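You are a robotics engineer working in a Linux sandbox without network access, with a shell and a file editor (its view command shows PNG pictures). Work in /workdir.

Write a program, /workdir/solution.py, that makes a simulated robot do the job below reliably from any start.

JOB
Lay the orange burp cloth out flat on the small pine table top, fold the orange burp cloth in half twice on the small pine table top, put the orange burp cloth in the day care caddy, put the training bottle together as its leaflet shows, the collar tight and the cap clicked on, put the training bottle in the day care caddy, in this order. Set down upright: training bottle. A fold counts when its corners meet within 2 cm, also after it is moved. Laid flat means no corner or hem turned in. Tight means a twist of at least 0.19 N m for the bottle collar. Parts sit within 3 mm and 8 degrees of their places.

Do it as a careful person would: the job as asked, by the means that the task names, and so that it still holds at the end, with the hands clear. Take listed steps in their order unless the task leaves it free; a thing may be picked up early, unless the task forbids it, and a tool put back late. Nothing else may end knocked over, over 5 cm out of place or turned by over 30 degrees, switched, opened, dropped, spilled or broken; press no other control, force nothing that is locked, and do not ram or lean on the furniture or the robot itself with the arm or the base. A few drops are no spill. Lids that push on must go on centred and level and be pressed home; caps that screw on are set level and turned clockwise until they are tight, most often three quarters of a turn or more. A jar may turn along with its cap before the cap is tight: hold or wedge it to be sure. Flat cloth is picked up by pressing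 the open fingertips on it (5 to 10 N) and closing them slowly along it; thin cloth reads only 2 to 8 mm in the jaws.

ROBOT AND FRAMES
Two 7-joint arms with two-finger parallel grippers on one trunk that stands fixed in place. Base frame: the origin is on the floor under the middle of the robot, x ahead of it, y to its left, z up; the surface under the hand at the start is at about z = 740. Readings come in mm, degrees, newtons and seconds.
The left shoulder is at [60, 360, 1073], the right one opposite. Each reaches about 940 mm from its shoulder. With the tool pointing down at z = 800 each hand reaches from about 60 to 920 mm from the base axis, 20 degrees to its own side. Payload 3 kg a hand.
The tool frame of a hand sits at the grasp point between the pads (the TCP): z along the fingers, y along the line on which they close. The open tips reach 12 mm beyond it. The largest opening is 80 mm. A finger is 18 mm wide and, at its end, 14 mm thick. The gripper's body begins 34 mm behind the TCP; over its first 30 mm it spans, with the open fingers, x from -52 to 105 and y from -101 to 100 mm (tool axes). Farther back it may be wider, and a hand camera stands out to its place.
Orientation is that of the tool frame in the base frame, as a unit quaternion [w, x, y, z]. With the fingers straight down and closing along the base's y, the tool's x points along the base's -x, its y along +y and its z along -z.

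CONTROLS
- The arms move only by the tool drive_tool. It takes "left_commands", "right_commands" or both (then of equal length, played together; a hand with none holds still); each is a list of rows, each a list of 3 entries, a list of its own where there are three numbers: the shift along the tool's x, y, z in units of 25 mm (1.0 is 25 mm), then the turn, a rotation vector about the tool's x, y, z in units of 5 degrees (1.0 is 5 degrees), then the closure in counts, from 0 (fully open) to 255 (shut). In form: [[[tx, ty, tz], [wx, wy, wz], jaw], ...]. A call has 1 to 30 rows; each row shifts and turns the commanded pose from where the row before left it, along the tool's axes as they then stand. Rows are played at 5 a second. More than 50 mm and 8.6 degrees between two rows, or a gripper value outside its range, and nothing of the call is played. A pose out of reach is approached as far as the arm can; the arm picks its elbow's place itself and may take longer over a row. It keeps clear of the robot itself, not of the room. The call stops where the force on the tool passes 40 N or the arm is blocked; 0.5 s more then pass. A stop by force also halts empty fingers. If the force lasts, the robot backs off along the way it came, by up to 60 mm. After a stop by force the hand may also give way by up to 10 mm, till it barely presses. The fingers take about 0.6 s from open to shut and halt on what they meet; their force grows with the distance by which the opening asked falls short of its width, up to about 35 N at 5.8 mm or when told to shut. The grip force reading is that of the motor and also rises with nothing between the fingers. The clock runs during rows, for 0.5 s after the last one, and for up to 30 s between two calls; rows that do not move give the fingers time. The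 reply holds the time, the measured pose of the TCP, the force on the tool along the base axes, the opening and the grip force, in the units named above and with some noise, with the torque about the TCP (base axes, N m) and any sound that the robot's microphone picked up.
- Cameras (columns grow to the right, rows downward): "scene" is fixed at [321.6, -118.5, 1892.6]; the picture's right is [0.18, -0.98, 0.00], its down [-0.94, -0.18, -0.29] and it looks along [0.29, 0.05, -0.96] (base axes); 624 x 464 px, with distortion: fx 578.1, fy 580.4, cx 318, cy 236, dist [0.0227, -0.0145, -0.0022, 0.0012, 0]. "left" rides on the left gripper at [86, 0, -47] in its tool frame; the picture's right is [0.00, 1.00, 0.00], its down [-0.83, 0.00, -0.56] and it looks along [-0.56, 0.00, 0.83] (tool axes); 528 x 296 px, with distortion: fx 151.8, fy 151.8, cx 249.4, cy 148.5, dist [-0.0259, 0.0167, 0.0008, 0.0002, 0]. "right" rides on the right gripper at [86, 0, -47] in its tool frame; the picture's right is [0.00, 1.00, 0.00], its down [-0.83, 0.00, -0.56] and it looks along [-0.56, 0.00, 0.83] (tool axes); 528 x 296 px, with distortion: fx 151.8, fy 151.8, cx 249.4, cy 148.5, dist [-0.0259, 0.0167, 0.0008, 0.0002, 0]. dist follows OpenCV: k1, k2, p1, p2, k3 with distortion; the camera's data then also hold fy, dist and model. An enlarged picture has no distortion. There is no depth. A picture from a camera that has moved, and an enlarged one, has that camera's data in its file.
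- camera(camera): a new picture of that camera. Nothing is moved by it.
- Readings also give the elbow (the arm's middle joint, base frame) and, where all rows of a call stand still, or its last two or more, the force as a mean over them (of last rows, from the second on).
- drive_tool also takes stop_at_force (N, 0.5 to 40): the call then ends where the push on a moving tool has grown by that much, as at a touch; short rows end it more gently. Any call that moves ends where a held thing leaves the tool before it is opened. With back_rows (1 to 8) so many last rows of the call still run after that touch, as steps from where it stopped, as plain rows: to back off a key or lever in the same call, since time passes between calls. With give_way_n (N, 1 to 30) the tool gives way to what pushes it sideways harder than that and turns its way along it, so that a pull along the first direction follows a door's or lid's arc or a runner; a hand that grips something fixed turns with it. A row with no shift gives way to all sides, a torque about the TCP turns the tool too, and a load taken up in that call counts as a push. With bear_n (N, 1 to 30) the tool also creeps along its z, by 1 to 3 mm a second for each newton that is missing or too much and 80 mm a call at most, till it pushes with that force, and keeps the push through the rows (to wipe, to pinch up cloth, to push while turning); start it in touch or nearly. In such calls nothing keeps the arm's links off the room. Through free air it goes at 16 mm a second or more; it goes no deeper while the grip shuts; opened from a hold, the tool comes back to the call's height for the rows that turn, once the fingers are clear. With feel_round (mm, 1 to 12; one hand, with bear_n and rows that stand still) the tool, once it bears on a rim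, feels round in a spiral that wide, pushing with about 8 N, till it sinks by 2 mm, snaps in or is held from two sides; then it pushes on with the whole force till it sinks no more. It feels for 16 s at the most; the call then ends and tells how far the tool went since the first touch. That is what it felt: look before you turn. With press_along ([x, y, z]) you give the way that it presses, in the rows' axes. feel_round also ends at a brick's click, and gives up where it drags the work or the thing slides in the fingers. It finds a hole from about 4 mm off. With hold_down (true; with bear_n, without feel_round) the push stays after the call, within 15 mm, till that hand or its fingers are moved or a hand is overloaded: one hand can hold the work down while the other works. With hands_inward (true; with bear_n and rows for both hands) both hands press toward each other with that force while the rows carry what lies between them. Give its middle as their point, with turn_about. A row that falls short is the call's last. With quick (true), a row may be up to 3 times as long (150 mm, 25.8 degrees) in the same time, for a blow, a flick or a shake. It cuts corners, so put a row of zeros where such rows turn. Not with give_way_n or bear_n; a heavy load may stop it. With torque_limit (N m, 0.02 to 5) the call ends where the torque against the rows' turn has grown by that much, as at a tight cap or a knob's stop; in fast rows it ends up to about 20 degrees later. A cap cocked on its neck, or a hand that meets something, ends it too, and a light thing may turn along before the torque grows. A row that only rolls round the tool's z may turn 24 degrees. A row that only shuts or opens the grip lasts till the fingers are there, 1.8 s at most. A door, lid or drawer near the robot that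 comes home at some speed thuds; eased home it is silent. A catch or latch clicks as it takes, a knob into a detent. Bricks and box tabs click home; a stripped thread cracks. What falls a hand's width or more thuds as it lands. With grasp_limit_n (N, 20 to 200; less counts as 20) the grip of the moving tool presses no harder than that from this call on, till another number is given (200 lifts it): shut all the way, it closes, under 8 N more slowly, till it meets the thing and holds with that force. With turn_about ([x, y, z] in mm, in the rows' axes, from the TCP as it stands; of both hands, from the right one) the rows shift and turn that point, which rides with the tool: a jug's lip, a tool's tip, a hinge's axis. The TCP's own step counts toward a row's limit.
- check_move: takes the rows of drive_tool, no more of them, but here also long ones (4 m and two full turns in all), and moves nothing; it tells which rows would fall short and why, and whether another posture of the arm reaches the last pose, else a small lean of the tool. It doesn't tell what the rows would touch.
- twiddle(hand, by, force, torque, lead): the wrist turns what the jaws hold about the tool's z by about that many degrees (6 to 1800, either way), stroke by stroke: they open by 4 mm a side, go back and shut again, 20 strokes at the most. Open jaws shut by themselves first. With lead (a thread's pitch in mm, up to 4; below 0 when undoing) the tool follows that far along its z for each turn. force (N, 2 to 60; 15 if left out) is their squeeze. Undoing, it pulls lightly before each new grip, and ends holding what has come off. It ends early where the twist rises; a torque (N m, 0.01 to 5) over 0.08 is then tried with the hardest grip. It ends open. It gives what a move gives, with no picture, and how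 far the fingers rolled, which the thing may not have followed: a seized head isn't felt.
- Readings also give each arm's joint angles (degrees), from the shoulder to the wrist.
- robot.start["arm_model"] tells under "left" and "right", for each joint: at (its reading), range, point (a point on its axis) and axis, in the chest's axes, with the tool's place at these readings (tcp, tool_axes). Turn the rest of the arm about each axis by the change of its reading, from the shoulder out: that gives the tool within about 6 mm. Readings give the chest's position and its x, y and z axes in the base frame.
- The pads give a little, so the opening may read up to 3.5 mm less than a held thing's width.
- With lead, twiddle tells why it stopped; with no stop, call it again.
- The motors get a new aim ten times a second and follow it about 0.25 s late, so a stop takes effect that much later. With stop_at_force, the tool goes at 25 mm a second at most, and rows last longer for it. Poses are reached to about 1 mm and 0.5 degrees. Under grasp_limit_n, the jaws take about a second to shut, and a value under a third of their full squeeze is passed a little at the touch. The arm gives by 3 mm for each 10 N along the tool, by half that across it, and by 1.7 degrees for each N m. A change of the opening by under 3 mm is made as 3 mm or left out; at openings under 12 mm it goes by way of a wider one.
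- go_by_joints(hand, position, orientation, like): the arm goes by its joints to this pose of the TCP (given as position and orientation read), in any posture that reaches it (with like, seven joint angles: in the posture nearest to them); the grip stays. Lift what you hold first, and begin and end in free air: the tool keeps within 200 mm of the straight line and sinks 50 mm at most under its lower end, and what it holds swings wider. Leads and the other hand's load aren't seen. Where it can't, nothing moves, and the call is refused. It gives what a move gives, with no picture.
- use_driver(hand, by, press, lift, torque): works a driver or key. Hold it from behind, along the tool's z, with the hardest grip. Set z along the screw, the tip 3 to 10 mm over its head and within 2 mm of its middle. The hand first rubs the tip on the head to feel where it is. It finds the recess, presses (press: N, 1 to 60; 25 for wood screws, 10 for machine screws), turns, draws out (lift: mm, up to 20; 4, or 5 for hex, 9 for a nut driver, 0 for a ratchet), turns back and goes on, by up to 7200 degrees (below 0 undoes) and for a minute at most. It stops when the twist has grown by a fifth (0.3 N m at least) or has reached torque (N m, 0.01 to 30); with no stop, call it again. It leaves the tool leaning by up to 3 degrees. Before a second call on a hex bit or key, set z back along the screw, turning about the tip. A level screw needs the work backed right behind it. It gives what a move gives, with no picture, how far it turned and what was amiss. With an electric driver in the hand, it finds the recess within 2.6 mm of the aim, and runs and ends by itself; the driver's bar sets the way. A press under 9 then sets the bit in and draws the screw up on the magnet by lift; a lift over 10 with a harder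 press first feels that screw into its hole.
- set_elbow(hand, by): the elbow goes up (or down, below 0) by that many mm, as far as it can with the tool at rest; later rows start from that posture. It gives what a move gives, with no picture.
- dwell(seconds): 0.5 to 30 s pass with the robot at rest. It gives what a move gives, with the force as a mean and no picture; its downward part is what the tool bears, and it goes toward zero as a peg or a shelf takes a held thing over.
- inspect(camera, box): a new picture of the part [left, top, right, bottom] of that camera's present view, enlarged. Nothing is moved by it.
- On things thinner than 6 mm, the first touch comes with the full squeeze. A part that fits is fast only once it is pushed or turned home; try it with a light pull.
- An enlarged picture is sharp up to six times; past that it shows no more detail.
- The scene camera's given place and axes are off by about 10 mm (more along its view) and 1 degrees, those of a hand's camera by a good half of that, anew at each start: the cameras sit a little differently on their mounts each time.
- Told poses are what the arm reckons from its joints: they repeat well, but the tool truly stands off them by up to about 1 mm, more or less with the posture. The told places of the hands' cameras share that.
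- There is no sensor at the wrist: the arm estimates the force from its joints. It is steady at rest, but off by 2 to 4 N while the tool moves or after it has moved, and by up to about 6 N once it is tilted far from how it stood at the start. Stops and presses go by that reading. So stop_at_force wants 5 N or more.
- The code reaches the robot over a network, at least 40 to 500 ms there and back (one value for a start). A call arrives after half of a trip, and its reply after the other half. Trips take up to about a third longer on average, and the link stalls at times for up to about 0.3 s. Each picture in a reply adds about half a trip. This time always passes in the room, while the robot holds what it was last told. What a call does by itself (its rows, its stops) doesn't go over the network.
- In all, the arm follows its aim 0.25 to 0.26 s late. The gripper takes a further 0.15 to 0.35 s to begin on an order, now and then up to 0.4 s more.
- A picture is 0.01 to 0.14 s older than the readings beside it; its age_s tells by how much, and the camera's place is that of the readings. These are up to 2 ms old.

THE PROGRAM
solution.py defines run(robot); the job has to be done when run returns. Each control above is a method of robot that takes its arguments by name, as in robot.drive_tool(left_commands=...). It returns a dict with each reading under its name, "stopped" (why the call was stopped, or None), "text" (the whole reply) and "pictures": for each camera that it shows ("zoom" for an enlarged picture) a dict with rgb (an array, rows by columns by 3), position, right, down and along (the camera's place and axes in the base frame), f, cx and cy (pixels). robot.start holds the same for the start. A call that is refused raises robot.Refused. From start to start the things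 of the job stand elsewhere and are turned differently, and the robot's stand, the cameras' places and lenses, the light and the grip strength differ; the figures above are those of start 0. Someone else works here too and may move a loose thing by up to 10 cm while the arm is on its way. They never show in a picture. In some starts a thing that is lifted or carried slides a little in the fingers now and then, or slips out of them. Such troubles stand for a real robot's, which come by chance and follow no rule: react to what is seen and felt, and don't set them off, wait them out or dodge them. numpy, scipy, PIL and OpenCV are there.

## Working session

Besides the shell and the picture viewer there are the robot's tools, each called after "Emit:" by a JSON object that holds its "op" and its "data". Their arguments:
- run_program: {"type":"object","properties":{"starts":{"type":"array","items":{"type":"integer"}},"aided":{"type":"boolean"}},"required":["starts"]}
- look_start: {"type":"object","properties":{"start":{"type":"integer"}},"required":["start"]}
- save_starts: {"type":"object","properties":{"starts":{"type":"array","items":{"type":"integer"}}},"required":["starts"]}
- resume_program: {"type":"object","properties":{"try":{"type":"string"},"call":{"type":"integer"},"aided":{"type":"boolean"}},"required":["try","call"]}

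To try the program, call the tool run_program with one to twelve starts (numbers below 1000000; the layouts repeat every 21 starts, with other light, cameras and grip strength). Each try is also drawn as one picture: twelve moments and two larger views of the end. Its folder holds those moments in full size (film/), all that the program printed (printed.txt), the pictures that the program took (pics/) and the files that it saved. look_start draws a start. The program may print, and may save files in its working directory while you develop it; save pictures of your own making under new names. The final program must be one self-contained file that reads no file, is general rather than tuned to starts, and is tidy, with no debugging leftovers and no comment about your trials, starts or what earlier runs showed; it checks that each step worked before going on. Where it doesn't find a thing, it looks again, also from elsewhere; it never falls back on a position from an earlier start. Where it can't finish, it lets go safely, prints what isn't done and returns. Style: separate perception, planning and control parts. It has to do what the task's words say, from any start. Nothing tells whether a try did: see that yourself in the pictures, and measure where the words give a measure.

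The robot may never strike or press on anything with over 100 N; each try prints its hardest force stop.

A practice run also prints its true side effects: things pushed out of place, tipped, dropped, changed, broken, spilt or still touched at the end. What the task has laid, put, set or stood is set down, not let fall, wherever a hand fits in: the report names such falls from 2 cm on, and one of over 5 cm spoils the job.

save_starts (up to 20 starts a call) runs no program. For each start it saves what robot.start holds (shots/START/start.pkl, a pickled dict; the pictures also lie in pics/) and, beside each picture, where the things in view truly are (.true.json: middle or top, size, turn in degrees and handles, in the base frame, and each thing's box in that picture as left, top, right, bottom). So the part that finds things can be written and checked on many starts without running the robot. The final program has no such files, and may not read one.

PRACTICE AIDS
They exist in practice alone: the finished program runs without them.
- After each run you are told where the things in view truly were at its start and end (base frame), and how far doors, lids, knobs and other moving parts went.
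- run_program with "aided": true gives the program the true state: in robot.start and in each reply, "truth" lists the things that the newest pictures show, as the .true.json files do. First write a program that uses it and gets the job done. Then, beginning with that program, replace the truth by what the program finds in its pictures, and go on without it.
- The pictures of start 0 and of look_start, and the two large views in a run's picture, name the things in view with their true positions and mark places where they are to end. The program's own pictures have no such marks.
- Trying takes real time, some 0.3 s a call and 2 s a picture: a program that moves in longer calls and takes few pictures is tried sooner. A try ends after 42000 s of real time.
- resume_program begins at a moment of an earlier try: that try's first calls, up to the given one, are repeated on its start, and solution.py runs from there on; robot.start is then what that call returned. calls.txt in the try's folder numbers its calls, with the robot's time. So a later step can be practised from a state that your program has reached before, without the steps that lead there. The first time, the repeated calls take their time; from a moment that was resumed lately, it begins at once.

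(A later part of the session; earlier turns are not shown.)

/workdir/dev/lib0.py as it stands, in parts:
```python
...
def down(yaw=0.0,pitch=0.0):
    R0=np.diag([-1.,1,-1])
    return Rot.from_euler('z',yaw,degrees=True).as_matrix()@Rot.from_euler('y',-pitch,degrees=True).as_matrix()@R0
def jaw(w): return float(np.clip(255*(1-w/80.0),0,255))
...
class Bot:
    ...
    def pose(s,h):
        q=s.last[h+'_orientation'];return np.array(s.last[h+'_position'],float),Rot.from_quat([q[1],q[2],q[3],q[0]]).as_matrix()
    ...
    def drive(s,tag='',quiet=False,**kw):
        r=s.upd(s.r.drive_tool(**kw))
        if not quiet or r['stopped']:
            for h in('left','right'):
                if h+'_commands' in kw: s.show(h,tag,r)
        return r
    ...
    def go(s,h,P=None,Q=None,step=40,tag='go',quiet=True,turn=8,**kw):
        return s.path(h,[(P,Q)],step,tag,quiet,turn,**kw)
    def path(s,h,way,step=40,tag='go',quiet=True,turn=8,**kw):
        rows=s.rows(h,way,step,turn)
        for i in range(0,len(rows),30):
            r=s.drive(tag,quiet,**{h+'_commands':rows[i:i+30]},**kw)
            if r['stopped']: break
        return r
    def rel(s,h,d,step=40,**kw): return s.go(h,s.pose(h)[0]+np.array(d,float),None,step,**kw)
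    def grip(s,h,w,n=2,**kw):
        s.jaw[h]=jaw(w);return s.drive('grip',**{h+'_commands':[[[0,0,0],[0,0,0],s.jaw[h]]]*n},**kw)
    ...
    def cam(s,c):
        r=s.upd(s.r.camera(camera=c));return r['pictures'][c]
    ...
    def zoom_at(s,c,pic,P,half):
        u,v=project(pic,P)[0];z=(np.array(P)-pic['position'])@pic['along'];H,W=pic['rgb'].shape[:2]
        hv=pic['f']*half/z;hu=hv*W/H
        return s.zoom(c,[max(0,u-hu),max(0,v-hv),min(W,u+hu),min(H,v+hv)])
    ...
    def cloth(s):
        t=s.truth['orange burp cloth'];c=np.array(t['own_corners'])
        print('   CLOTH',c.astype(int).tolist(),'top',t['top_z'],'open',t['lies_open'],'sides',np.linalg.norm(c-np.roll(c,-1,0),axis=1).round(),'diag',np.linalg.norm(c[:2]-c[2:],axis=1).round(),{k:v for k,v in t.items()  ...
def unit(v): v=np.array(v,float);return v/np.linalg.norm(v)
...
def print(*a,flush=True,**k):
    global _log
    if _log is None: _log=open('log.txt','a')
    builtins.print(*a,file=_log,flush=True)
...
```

View /workdir/view/a.jpg

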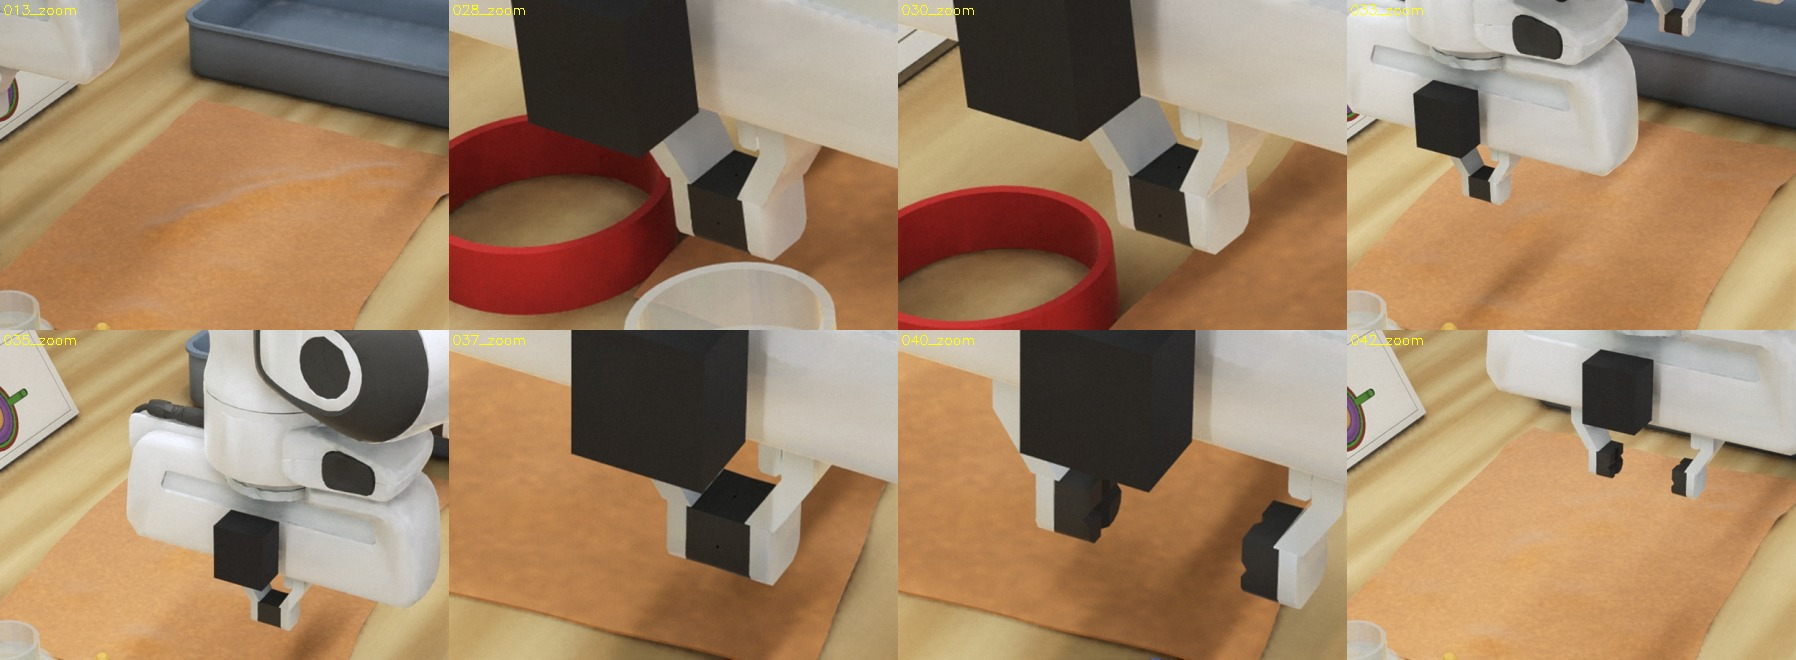

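```bash
cd /workdir; ls; ls dev runs; cat dev/lib0.py; cat solution.py
```

```text
dev
pics
runs
shots
solution.py
start0
view
dev:
__pycache__
lib0.py
mont.py
quiet.txt

runs:
003_start0
004_start19
005_start19
006_start19
007_start19
008_start19
009_start19
010_start19
011_start19
012_start19
013_start15
import numpy as np, cv2, time, pickle
from scipy.spatial.transform import Rotation as Rot
np.set_printoptions(precision=2,suppress=True,linewidth=200)
def down(yaw=0.0,pitch=0.0):
    R0=np.diag([-1.,1,-1])
    return Rot.from_euler('z',yaw,degrees=True).as_matrix()@Rot.from_euler('y',-pitch,degrees=True).as_matrix()@R0
def jaw(w): return float(np.clip(255*(1-w/80.0),0,255))
def project(pic,P):
    P=np.atleast_2d(P)-pic['position']
    x=P@pic['right'];y=P@pic['down'];z=P@pic['along']
    x=x/z;y=y/z
    if 'dist' in pic:
        k1,k2,p1,p2,k3=pic['dist'];r=x*x+y*y;g=1+k1*r+k2*r*r+k3*r**3
        x,y=x*g+2*p1*x*y+p2*(r+2*x*x),y*g+p1*(r+2*y*y)+2*p2*x*y
    return np.stack([pic['f']*x+pic['cx'],pic.get('fy',pic['f'])*y+pic['cy']],1)
class Bot:
    def __init__(s,robot):
        s.r=robot;s.last=dict(robot.start);s.jaw={h:(0 if s.last[h+'_width']>79 else 255) for h in('left','right')};s.truth={};s.upd(robot.start);s.t0=time.time()
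    def upd(s,r):
        s.last.update(r)
        for t in r.get('truth',[]) or []: s.truth[t['name']]=t
        return r
    def pose(s,h):
        q=s.last[h+'_orientation'];return np.array(s.last[h+'_position'],float),Rot.from_quat([q[1],q[2],q[3],q[0]]).as_matrix()
    def rows(s,h,way,step=40,turn=8,n=None):
        p,R=s.pose(h);rows=[]
        for P,Q in way:
            P=p if P is None else np.array(P,float);Q=R if Q is None else Q
            w=Rot.from_matrix(R.T@Q).as_rotvec()
            k=n or max(1,int(np.ceil(np.linalg.norm(P-p)/step)),int(np.ceil(np.degrees(np.linalg.norm(w))/turn)))
            d=(P-p)/k;dR=Rot.from_rotvec(w/k).as_matrix()
            for i in range(k):
                rows.append([(R.T@d/25).tolist(),(np.degrees(w/k)/5).tolist(),s.jaw[h]]);R=R@dR
            p=P
        return rows
    def drive(s,tag='',quiet=False,**kw):
        r=s.upd(s.r.drive_tool(**kw))
        if not quiet or r['stopped']:
            for h in('left','right'):
                if h+'_commands' in kw: s.show(h,tag,r)
        return r
    def show(s,h,tag,r):
        extra=[l for l in r['text'].split('\n') if not l.startswith(('left_','right_','time','chest','left joints','right joints'))]
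        print(f"[{r.get('time')} /{time.time()-s.t0:.0f}] {tag} {h} p={r[h+'_position']} F={r[h+'_force']} T={r[h+'_ft_torque']} w={r[h+'_width']} g={r[h+'_grasp_force']} {extra or ''}",flush=True)
    def go(s,h,P=None,Q=None,step=40,tag='go',quiet=True,turn=8,**kw):
        return s.path(h,[(P,Q)],step,tag,quiet,turn,**kw)
    def path(s,h,way,step=40,tag='go',quiet=True,turn=8,**kw):
        rows=s.rows(h,way,step,turn)
        for i in range(0,len(rows),30):
            r=s.drive(tag,quiet,**{h+'_commands':rows[i:i+30]},**kw)
            if r['stopped']: break
        return r
    def rel(s,h,d,step=40,**kw): return s.go(h,s.pose(h)[0]+np.array(d,float),None,step,**kw)
    def grip(s,h,w,n=2,**kw):
        s.jaw[h]=jaw(w);return s.drive('grip',**{h+'_commands':[[[0,0,0],[0,0,0],s.jaw[h]]]*n},**kw)
    def both(s,L,R,step=40,tag='both',quiet=True,**kw):
        for (a,b) in zip(L,R):
            n=max(len(s.rows('left',[a],step)),len(s.rows('right',[b],step)))
            l=s.rows('left',[a],n=n);r=s.rows('right',[b],n=n)
            for i in range(0,n,30):
                o=s.drive(tag,quiet,left_commands=l[i:i+30],right_commands=r[i:i+30],**kw)
                if o['stopped']: return o
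        return o
    def cam(s,c):
        r=s.upd(s.r.camera(camera=c));return r['pictures'][c]
    def zoom(s,c,box):
        r=s.upd(s.r.inspect(camera=c,box=[int(round(b)) for b in box]));return r['pictures']['zoom']
    def zoom_at(s,c,pic,P,half):
        u,v=project(pic,P)[0];z=(np.array(P)-pic['position'])@pic['along'];H,W=pic['rgb'].shape[:2]
        hv=pic['f']*half/z;hu=hv*W/H
        return s.zoom(c,[max(0,u-hu),max(0,v-hv),min(W,u+hu),min(H,v+hv)])
    def tell(s,*names):
        for n in names:
            t=s.truth.get(n);print('   TRUTH',{k:v for k,v in t.items() if k not in('box','corners')} if t else (n,None),flush=True)
    def cloth(s):
        t=s.truth['orange burp cloth'];c=np.array(t['own_corners'])
        print('   CLOTH',c.astype(int).tolist(),'top',t['top_z'],'open',t['lies_open'],'sides',np.linalg.norm(c-np.roll(c,-1,0),axis=1).round(),'diag',np.linalg.norm(c[:2]-c[2:],axis=1).round(),{k:v for k,v in t.items() if k not in('own_corners','corners','top_z','lies_open','name','centre','box')},flush=True);return c
def unit(v): v=np.array(v,float);return v/np.linalg.norm(v)
def _multi(s,ways,jaws=None,tag='multi',quiet=True,**kw):
    """ways: hand -> list of (P,R), one per row"""
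    rows={}
    for h,way in ways.items():
        p,R=s.pose(h);out=[]
        for i,(P,Q) in enumerate(way):
            P=p if P is None else np.array(P,float);Q=R if Q is None else Q
            if jaws is not None: s.jaw[h]=jaw(jaws[i])
            out.append([(R.T@(P-p)/25).tolist(),(np.degrees(Rot.from_matrix(R.T@Q).as_rotvec())/5).tolist(),s.jaw[h]]);p,R=P,Q
        rows[h]=out
    n=len(out)
    for i in range(0,n,30):
        r=s.drive(tag,quiet,**{h+'_commands':v[i:i+30] for h,v in rows.items()},**kw)
        if r['stopped']: break
    return r
Bot.multi=_multi
import builtins
_log=None
def print(*a,flush=True,**k):
    global _log
    if _log is None: _log=open('log.txt','a')
    builtins.print(*a,file=_log,flush=True)
def _show(s,h,tag,r):
    extra=[l[:70] for l in r['text'].split('\n') if not l.startswith(('left_','right_','time','chest','left joints','right joints','stops so far'))]
    print(f"[{r.get('time')}/{time.time()-s.t0:.0f}] {tag} {h} {r[h+'_position']} F={r[h+'_force']} w={r[h+'_width']} g={r[h+'_grasp_force']} {extra or ''}")
Bot.show=_show
def _touch(s,hs,z0,extra=2.5):
    for h in hs:
        s.go(h,[*s.pose(h)[0][:2],z0],None,15)
        s.drive('touch',**{h+'_commands':[[[0,0,1.5/25],[0,0,0],s.jaw[h]]]*16},stop_at_force=5)
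    s.drive('press',**{h+'_commands':[[[0,0,extra/25],[0,0,0],s.jaw[h]]]+[[[0,0,0],[0,0,0],s.jaw[h]]]*2 for h in hs})
Bot.touch=_touch
def _pinch(s,hs,W,z0=760,extra=2.5,dw=8):
    s.touch(hs,z0,extra)
    ws=list(np.arange(W-dw,9,-dw))+[0]
    for w in ws:
        for h in hs: s.jaw[h]=jaw(w)
        s.drive('shut%d'%w,quiet=w>0,**{h+'_commands':[[[0,0,0],[0,0,0],s.jaw[h]]] for h in hs})
Bot.pinch=_pinch
import sys; sys.path.insert(0,'/workdir/dev')
from lib0 import *
def run(robot):
    b=Bot(robot); sc=robot.start['pictures']['scene']
    c=b.cloth()[:,:2]
    T=np.array([[470,-246],[740,-246],[740,126],[470,126.]])
    def snap(P=None,hf=130): b.zoom_at('scene',sc,[*T.mean(0),780] if P is None else P,hf); return b.cloth()[:,:2]
    d=unit(c[2]-c[0]); D=unit(T[2]-T[0])
    Y={'left':90,'right':-90}
    b.jaw={'left':255,'right':255}
    for z in (950,790): b.both([([*(c[2]-28*d),z],down(90))],[([*(c[0]+28*d),z],down(-90))])
    b.touch(['left','right'],762,1.5)
    pl,pr=b.pose('left')[0],b.pose('right')[0]
    n=25
    b.multi({'left':[(pl+(np.array([*(T[2]-28*D),pl[2]])-pl)*(i+1)/n,None) for i in range(n)],'right':[(pr+(np.array([*(T[0]+28*D),pr[2]])-pr)*(i+1)/n,None) for i in range(n)]},quiet=False,bear_n=5)
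    b.both([(b.pose('left')[0]+[0,0,150],None)],[(b.pose('right')[0]+[0,0,150],None)]); c=snap()
    u=unit(c[1]-c[0]+c[2]-c[3]); v=np.array([-u[1],u[0]]); yaw=np.degrees(np.arctan2(u[1],u[0]))
    W=36; a=6+W/2; s=13
    P={'right':c[1]-a*u+s*v,'left':c[2]-a*u-s*v}; G={'right':c[0]+a*u+s*v,'left':c[3]+a*u-s*v}; Y={'right':yaw-90,'left':yaw+90}
    b.jaw={'left':jaw(W),'right':jaw(W)}
    for z in (900,775): b.both([([*P['left'],z],down(Y['left']))],[([*P['right'],z],down(Y['right']))],step=25)
    b.pinch(['left','right'],W)
    snap([*P['left'],760],40)
    p0={h:b.pose(h)[0] for h in P}
    def arc(h,t): return np.array([*((G[h]-P[h])*(1-np.cos(t))/2),np.sin(t)*95+10*t/np.pi])
    TT=np.linspace(0,np.pi,25)
    for seg in (TT[1:3],TT[3:13],TT[13:21],TT[21:]):
        b.multi({h:[(p0[h]+arc(h,t),down(Y[h])) for t in seg] for h in P},quiet=False); snap(*((b.pose('left')[0]-[0,0,10],40) if len(seg)<5 else ()))
    b.multi({h:[(None,None)]*2 for h in P},[40,40],quiet=False)
    snap(b.pose('left')[0]-[0,0,10],40)
    b.both([(b.pose('left')[0]+[0,0,150],None)],[(b.pose('right')[0]+[0,0,150],None)]); snap()
    b.cam('right');b.cam('left')
```

```bash
cd /workdir; cat runs/013_start15/calls.txt | cut -c1-200; cat runs/013_start15/log.txt | cut -c1-250 | tail -50
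```

```text
1 3.8 s drive_tool
2 6.2 s drive_tool
3 7.2 s drive_tool
4 9.4 s drive_tool
5 10.4 s drive_tool
6 12.7 s drive_tool
7 13.9 s drive_tool
8 19.5 s drive_tool
9 20.9 s drive_tool
10 21.1 s inspect
11 23.7 s drive_tool
12 25.7 s drive_tool
13 26.7 s drive_tool
14 27.9 s drive_tool
15 28.9 s drive_tool
16 30.8 s drive_tool
17 32.0 s drive_tool
18 33.7 s drive_tool
19 35.0 s drive_tool
20 36.0 s drive_tool
21 37.6 s drive_tool
22 37.7 s inspect
23 38.8 s drive_tool
24 38.9 s inspect
25 41.6 s drive_tool
26 41.7 s inspect
27 44.0 s drive_tool
28 44.1 s inspect
29 45.6 s drive_tool
30 45.8 s inspect
31 47.4 s drive_tool
32 47.6 s inspect
33 49.0 s drive_tool
34 49.2 s inspect
35 49.4 s camera
36 49.5 s camera
   CLOTH [[505, -196, 741], [737, -275, 746], [709, -6, 741], [475, 71, 742]] top 776.0 open 0.59 sides [245. 270. 246. 269.] diag [279. 434.] {}
[9.4/10] touch left [687.8, -27.4, 753.5] F=[0.2, -0.4, 1.1] w=0.0 g=33.3 ['stopped in row 8 (left hand): the force on the tool changed by as much']
[12.7/17] touch right [525.4, -177.3, 753.8] F=[-1.0, -0.8, 1.5] w=0.0 g=33.1 ['stopped in row 8 (right hand): the force on the tool changed by as muc']
[13.9/21] press left [687.7, -27.4, 753.4] F=[0.2, -0.5, 2.5] w=0.0 g=32.9 
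[13.9/21] press right [525.3, -177.3, 753.6] F=[-2.0, -1.0, 5.8] w=0.0 g=32.9 
[19.5/40] multi left [722.4, 101.7, 753.1] F=[-0.2, -1.3, 3.4] w=0.0 g=33.0 
[19.5/40] multi right [488.1, -221.8, 753.6] F=[-0.5, 2.5, 4.4] w=0.0 g=32.4 
   CLOTH [[470, -242, 741], [747, -252, 741], [740, 121, 741], [464, 119, 741]] top 749.0 open 0.97 sides [277. 373. 276. 361.] diag [452. 467.] {}
[27.9/51] touch left [716.7, 108.4, 769.5] F=[-1.0, 0.8, 2.9] w=36.1 g=0.1 ['stopped in row 3 (left hand): the force on the tool changed by as much']
[30.8/58] touch right [723.3, -237.5, 754.0] F=[0.7, 0.6, 1.5] w=36.1 g=0.0 ['stopped in row 6 (right hand): the force on the tool changed by as muc']
[32.0/61] press left [715.6, 108.6, 769.9] F=[-0.5, 1.0, 3.9] w=36.1 g=0.6 
[32.0/61] press right [723.6, -237.5, 753.7] F=[-0.5, 0.3, 6.4] w=36.1 g=0.5 
[37.6/78] shut0 left [714.9, 108.3, 767.8] F=[-1.1, 0.5, 1.0] w=0.0 g=33.4 
[37.6/78] shut0 right [723.4, -237.4, 754.0] F=[-0.5, 1.4, 5.0] w=0.0 g=33.1 
   CLOTH [[490, -256, 741], [754, -251, 741], [738, 123, 741], [465, 111, 741]] top 745.0 open 0.97 sides [264. 374. 273. 368.] diag [453. 463.] {}
[38.8/82] multi left [711.4, 108.6, 792.2] F=[-0.2, 1.1, 0.6] w=0.0 g=34.1 
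[38.8/82] multi right [719.3, -237.5, 776.8] F=[-1.5, 1.8, -2.8] w=0.0 g=33.1 
   CLOTH [[490, -256, 741], [760, -249, 741], [738, 123, 741], [465, 111, 741]] top 745.0 open 0.97 sides [270. 373. 273. 368.] diag [453. 465.] {}
[41.6/85] multi left [600.5, 106.4, 868.1] F=[-0.1, 1.3, 0.0] w=0.0 g=33.1 
[41.6/85] multi right [609.8, -233.0, 854.1] F=[0.4, 1.1, -1.0] w=0.0 g=32.9 
   CLOTH [[490, -256, 741], [760, -249, 741], [738, 123, 741], [465, 111, 741]] top 745.0 open 0.97 sides [270. 373. 273. 368.] diag [453. 465.] {}
[44.0/88] multi left [502.1, 105.4, 822.9] F=[-0.1, 0.3, 0.9] w=0.0 g=32.8 
[44.0/88] multi right [509.0, -228.6, 810.3] F=[0.1, -0.4, 0.7] w=0.0 g=33.6 
   CLOTH [[490, -256, 741], [760, -249, 741], [738, 123, 741], [465, 111, 741]] top 745.0 open 0.97 sides [270. 373. 273. 368.] diag [453. 465.] {}
[45.6/90] multi left [487.6, 105.6, 778.2] F=[-0.8, 0.2, 1.0] w=0.0 g=33.6 
[45.6/90] multi right [494.5, -228.3, 763.7] F=[0.3, 0.0, 0.3] w=0.0 g=33.8 
   CLOTH [[490, -256, 741], [760, -249, 741], [738, 123, 741], [465, 111, 741]] top 745.0 open 0.97 sides [270. 373. 273. 368.] diag [453. 465.] {}
[47.4/92] multi left [486.8, 105.4, 778.2] F=[-0.6, 0.3, 0.9] w=40.0 g=0.1 
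[47.4/92] multi right [494.5, -228.2, 763.4] F=[-0.2, -0.2, 0.2] w=40.0 g=0.0 
   CLOTH [[490, -256, 741], [760, -249, 741], [738, 123, 741], [465, 111, 741]] top 745.0 open 0.97 sides [270. 373. 273. 368.] diag [453. 465.] {}
   CLOTH [[490, -256, 741], [760, -249, 741], [738, 123, 741], [465, 111, 741]] top 745.0 open 0.97 sides [270. 373. 273. 368.] diag [453. 465.] {}
```

View /workdir/start0/pics/000_scene.png

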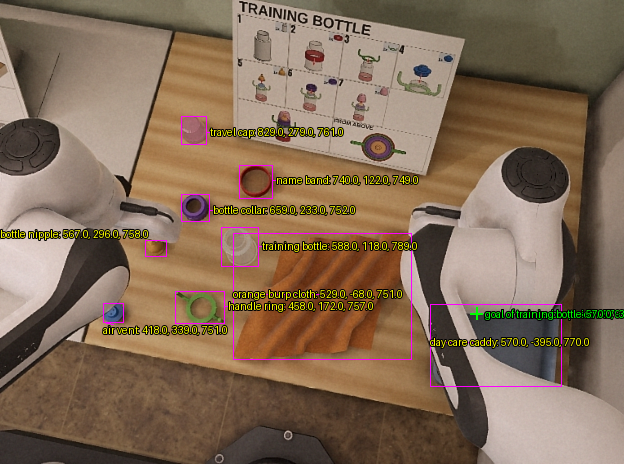

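```bash
cd /workdir; cat dev/quiet.txt | head; cat shots/0/pics/000_scene.true.json | head -c 5000; echo; ls runs/013_start15 runs/013_start15/pics | head -80
```

```text
{"time_s": 0.0, "things": [{"name": "orange burp cloth", "centre": [529.0, -68.0, 751.0], "corners": [[379.0, 89.0, 742.0], [441.0, -174.0, 741.0], [679.0, -225.0, 745.0], [620.0, 39.0, 741.0]], "top_z": 777.0, "own_corners": [[441.0, -174.0, 741.0], [679.0, -225.0, 745.0], [620.0, 39.0, 741.0], [379.0, 89.0, 742.0]], "lies_open": 0.6, "box": [233, 233, 411, 359]}, {"name": "small pine table top", "top": [710.0, -82.0, 740.0], "size": [925.0, 710.0], "yaw": 90.0}, {"name": "day caddy", "top": [570.0, -395.0, 744.0], "size": [202.0, 332.0], "yaw": -90.0}, {"name": "training bottle", "centre": [588.0, 118.0, 789.0], "size": [64.0, 64.0, 98.0], "yaw": 34.0, "tilt": 0, "foot_top_z": [740.0, 838.0], "box": [221, 227, 258, 266]}, {"name": "name band", "centre": [740.0, 122.0, 749.0], "size": [65.0, 65.0, 18.0], "yaw": 53.0, "tilt": 0, "foot_top_z": [740.0, 758.0], "box": [239, 165, 272, 198]}, {"name": "handle ring", "centre": [458.0, 172.0, 757.0], "size": [115.0, 60.0, 34.0], "yaw": 69.0, "tilt": 0, "foot_top_z": [740.0, 774.0], "box": [175, 291, 224, 323]}, {"name": "air vent", "centre": [418.0, 339.0, 751.0], "size": [41.0, 41.0, 22.0], "yaw": -42.0, "tilt": 0, "foot_top_z": [740.0, 762.0], "box": [103, 303, 123, 322]}, {"name": "bottle nipple", "centre": [567.0, 296.0, 758.0], "size": [41.0, 41.0, 37.0], "yaw": 58.0, "tilt": 0, "foot_top_z": [740.0, 777.0], "box": [145, 240, 166, 256]}, {"name": "bottle collar", "centre": [659.0, 233.0, 752.0], "size": [54.0, 54.0, 24.0], "yaw": 110.0, "tilt": 0, "foot_top_z": [740.0, 764.0], "box": [181, 194, 209, 221]}, {"name": "travel cap", "centre": [829.0, 279.0,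 761.0], "size": [53.0, 53.0, 43.0], "yaw": -152.0, "tilt": 0, "foot_top_z": [740.0, 783.0], "box": [181, 116, 206, 144]}, {"name": "day care caddy", "centre": [570.0, -395.0, 770.0], "size": [210.0, 340.0, 60.0], "yaw": -90.0, "tilt": 0, "foot_top_z": [740.0, 800.0], "box": [430, 304, 561, 386]}, {"name": "lemon bar", "centre": [500.0, 483.0, 754.0], "size": [42.0, 64.0, 20.0], "yaw": -89.0, "tilt": 0, "foot_top_z": [744.0, 764.0]}, {"name": "chocolate chip blondie", "centre": [610.0, 483.0, 754.0], "size": [42.0, 64.0, 20.0], "yaw": -93.0, "tilt": 0, "foot_top_z": [744.0, 764.0]}, {"name": "small baking sheet", "centre": [555.0, 520.0, 746.0], "size": [170.0, 250.0, 12.0], "yaw": -90.0, "tilt": 0, "foot_top_z": [740.0, 752.0]}]}
runs/013_start15:
calls.txt
film
film.png
log.txt
pics
printed.txt
solution.py

runs/013_start15/pics:
000_left.json
000_left.png
000_right.json
000_right.png
000_scene.json
000_scene.png
013_zoom.json
013_zoom.png
028_zoom.json
028_zoom.png
030_zoom.json
030_zoom.png
033_zoom.json
033_zoom.png
035_zoom.json
035_zoom.png
037_zoom.json
037_zoom.png
040_zoom.json
040_zoom.png
042_zoom.json
042_zoom.png
043_right.json
043_right.png
044_left.json
044_left.png
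```

```bash
cd /workdir; ls runs/003_start0/pics view pics| head -60; cat dev/mont.py; cat runs/003_start0/solution.py | head -40
```

```text
pics:

runs/003_start0/pics:
000_left.json
000_left.png
000_right.json
000_right.png
000_scene.json
000_scene.png
001_zoom.json
001_zoom.png
002_zoom.json
002_zoom.png
003_zoom.json
003_zoom.png
004_zoom.json
004_zoom.png
005_zoom.json
005_zoom.png
006_zoom.json
006_zoom.png
007_zoom.json
007_zoom.png
008_zoom.json
008_zoom.png
009_zoom.json
009_zoom.png
010_zoom.json
010_zoom.png

view:
a.jpg
m0.jpg
m1.jpg
import sys,cv2,numpy as np,os
def mont(files,out,cols,scale=1.0):
    ims=[]
    for f in files:
        im=cv2.imread(f)
        if scale!=1: im=cv2.resize(im,None,fx=scale,fy=scale,interpolation=cv2.INTER_AREA if scale<1 else cv2.INTER_CUBIC)
        cv2.putText(im,os.path.basename(f)[:-4][-18:],(3,14),0,0.45,(0,255,255),1); ims.append(im)
    h=max(i.shape[0] for i in ims); w=max(i.shape[1] for i in ims)
    rows=(len(ims)+cols-1)//cols
    M=np.zeros((rows*h,cols*w,3),np.uint8)
    for k,i in enumerate(ims): M[k//cols*h:k//cols*h+i.shape[0],k%cols*w:k%cols*w+i.shape[1]]=i
    cv2.imwrite(out,M,[cv2.IMWRITE_JPEG_QUALITY,92])
if __name__=='__main__':
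    mont(sys.argv[4:],sys.argv[1],int(sys.argv[2]),float(sys.argv[3]))
import numpy as np, cv2
def run(robot):
    import os,sys
    print(os.getcwd(), sys.version, [m for m in dir(robot) if not m.startswith('_')])
    print(robot.start.get('truth'))
    for i,box in enumerate([[230,0,470,180],[235,15,335,90],[320,25,420,100],[370,45,470,120],[230,60,330,135],[320,75,420,170],[170,160,280,270],[95,230,230,335],[170,100,230,160]]):
        r=robot.inspect(camera='scene',box=box)
        p=r['pictures']['zoom']
        print({k:(v.shape if k=='rgb' else v) for k,v in p.items()})
        print(r['text'])
    r=robot.inspect(camera='left',box=[180,20,340,200])
    p=r['pictures']['zoom']
    print({k:(v.shape if k=='rgb' else v) for k,v in p.items()})
    r=robot.drive_tool(left_commands=[[[0,0,0.1],[0,0,0],0]])
    print(r)
```

```bash
cd /workdir; python3 dev/mont.py view/a.jpg 3 1.0 runs/003_start0/pics/00[1-6]_zoom.png
```

```text
(no output)
```

View /workdir/view/a.jpg

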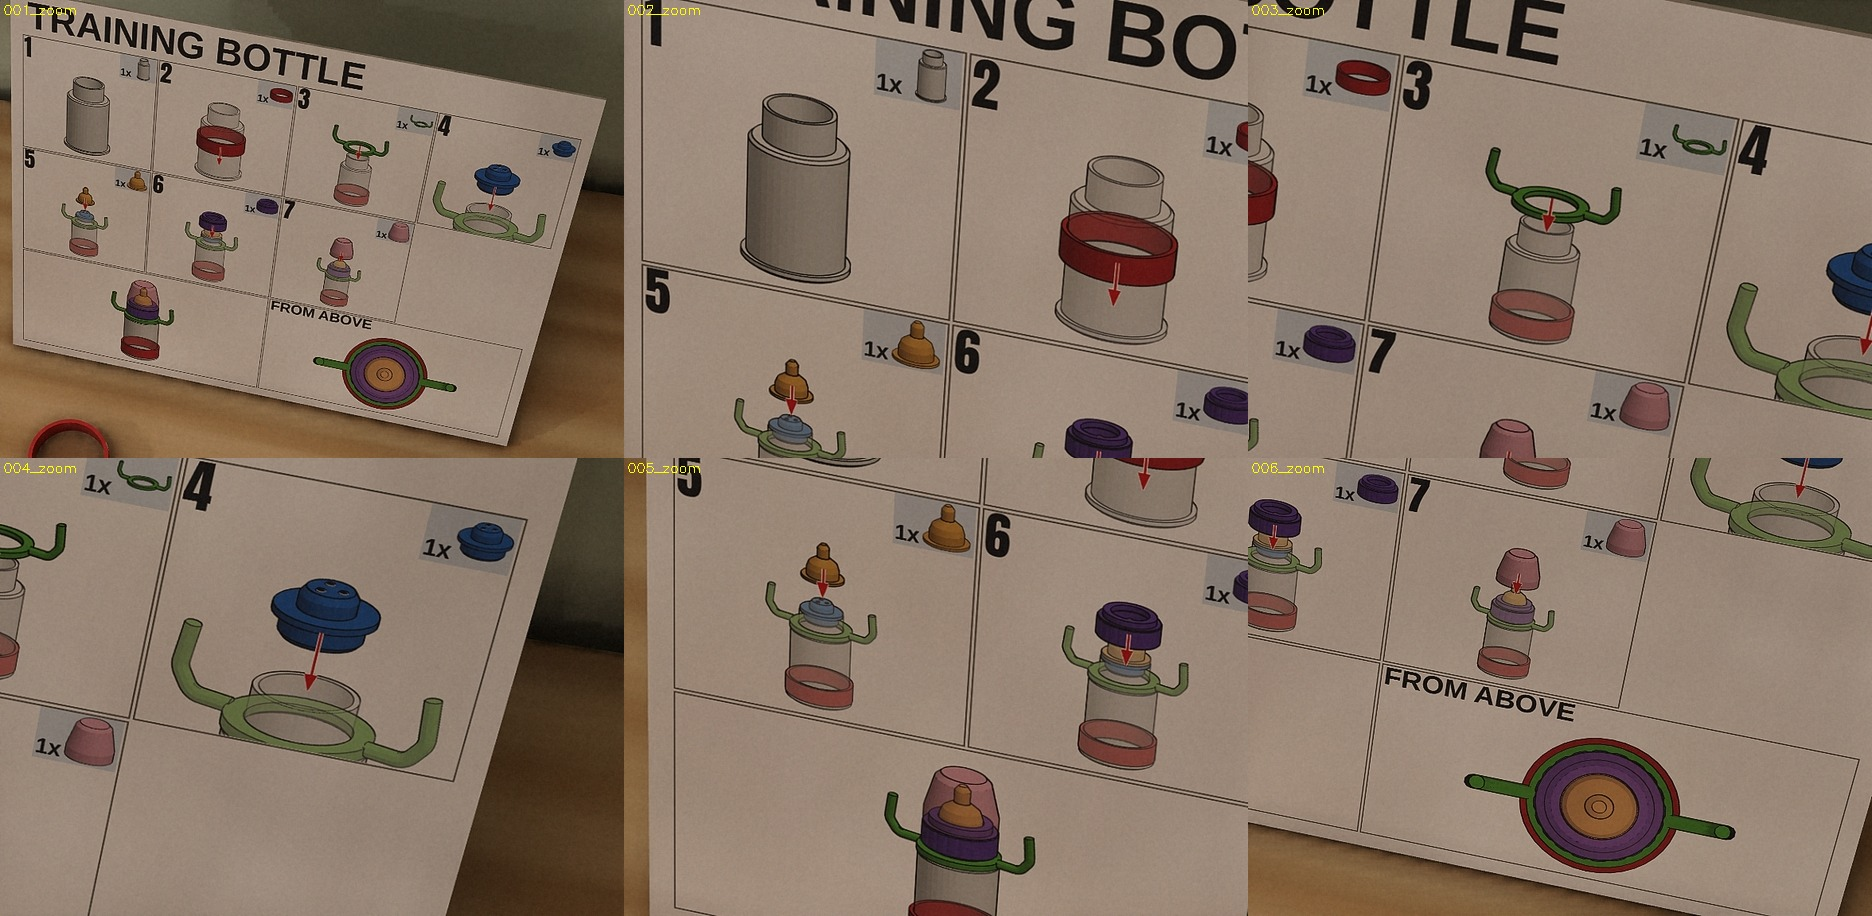

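```bash
cd /workdir; cat > solution.py <<'EOF'
import sys; sys.path.insert(0,'/workdir/dev')
from lib0 import *
def run(robot):
    b=Bot(robot); sc=b.cam('scene')
    def snap(P=None,hf=130): b.zoom_at('scene',sc,[600,-60,780] if P is None else P,hf); return b.cloth()[:,:2]
    c=snap()
    trials=[(1,'A',44,14,7,4),(3,'A',44,14,7,4),(0,'D',44,26,7,4),(1,'D',36,26,7,4),(3,'D',56,26,7,6),(0,'A',36,14,10,4),(1,'A',56,10,7,6),(3,'A',36,14,7,8)]
    for k,kind,W,m,F,dw in trials:
        h='right' if k<2 else 'left'
        u=unit(c[[1,0,3,2][k]]-c[k]); v=unit(c[[3,2,1,0][k]]-c[k])
        if kind=='A': P=c[k]+(m+W/2)*u+14*v; d=u
        else: d=unit(u+v); P=c[k]+(m+W/2)*d
        yaw=np.degrees(np.arctan2(d[1],d[0]))+90
        yaw=(yaw+(180 if h=='right' else 0))%180-(180 if h=='right' else 0)
        if yaw>110: yaw-=180
        b.jaw[h]=jaw(W)
        print('TRIAL',k,kind,W,m,F,dw,P,yaw)
        b.path(h,[([*P,860],down(yaw)),([*P,775],None)],step=30)
        b.go(h,[*P,760],down(yaw),10)
        z=[[0,0,0],[0,0,0],b.jaw[h]]
        b.drive('touch',**{h+'_commands':[[[0,0,1.5/25],[0,0,0],b.jaw[h]]]*16},stop_at_force=5)
        b.drive('bear',**{h+'_commands':[z]*3},bear_n=F)
        ws=list(np.arange(W-dw,3,-dw))+[0]
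        b.multi({h:[(None,None)]*len(ws)},ws,quiet=False,bear_n=F)
        b.rel(h,[0,0,15],quiet=False)
        snap(b.pose(h)[0]-[0,0,10],35)
        b.rel(h,[0,0,-15]); b.grip(h,W,quiet=True); b.rel(h,[0,0,120])
        c=snap()
EOF
```

```text
(no output)
```

Emit:
{"op": "resume_program", "data": {"try": "013_start15", "call": 10, "aided": true}}

```text
start 15: the program ran to its end; ended at 167 s after 90 calls; force stops 7, the hardest at 70 N; side effects: none; picture: runs/014_start15/film.png
truly, at the start (base frame, mm): orange burp cloth middle [606.0, -102.0, 751.0], its own corners [[505.0, -196.0, 741.0], [737.0, -275.0, 746.0], [709.0, -6.0, 741.0], [475.0, 71.0, 742.0]], 59% lying open; small pine table top top [760.0, -82.0, 740.0], turned 90.0 degrees; day caddy top [620.0, -395.0, 744.0], turned -90.0 degrees; training bottle middle [621.0, 231.0, 789.0], turned 8.0 degrees; name band middle [774.0, 111.0, 749.0], turned 20.0 degrees; handle ring middle [487.0, 285.0, 757.0], turned -90.0 degrees; air vent middle [473.0, 146.0, 751.0], turned 128.0 degrees; bottle nipple middle [608.0, 148.0, 758.0], turned 151.0 degrees; bottle collar middle [636.0, 323.0, 752.0], turned -114.0 degrees; travel cap middle [807.0, 231.0, 761.0], turned -62.0 degrees; day care caddy middle [620.0, -395.0, 770.0], turned -90.0 degrees; lemon bar middle [550.0, 483.0, 754.0], turned -89.0 degrees; chocolate chip blondie middle [660.0, 483.0, 754.0], turned -93.0 degrees; small baking sheet middle [605.0, 520.0, 746.0], turned -90.0 degrees; fudge brownie middle [550.0, 558.0, 754.0], turned -87.0 degrees; raspberry bar middle [660.0, 558.0, 754.0], turned -91.0 degrees
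truly, at the end (base frame, mm): orange burp cloth middle [601.0, -51.0, 741.0], its own corners [[488.0, -249.0, 741.0], [758.0, -219.0, 741.0], [703.0, 147.0, 741.0], [435.0, 93.0, 741.0]], 97% lying open; small pine table top top [760.0, -82.0, 740.0], turned 90.0 degrees; day caddy top [621.0, -395.0, 744.0], turned -90.0 degrees; training bottle middle [621.0, 231.0, 789.0], turned 8.0 degrees; name band middle [775.0, 112.0, 749.0], turned 19.0 degrees; handle ring middle [487.0, 285.0, 757.0], turned -90.0 degrees; air vent middle [473.0, 146.0, 751.0], turned 128.0 degrees; bottle nipple middle [608.0, 148.0, 758.0], turned 151.0 degrees; bottle collar middle [636.0, 323.0, 752.0], turned -114.0 degrees; travel cap middle [807.0, 231.0, 761.0], turned -62.0 degrees; day care caddy middle [621.0, -395.0, 770.0], turned -90.0 degrees; bottle leaflet middle [960.0, -11.0, 873.0], turned -90.0 degrees; lemon bar middle [550.0, 483.0, 754.0], turned -89.0 degrees; chocolate chip blondie middle [660.0, 483.0, 754.0], turned -93.0 degrees
```

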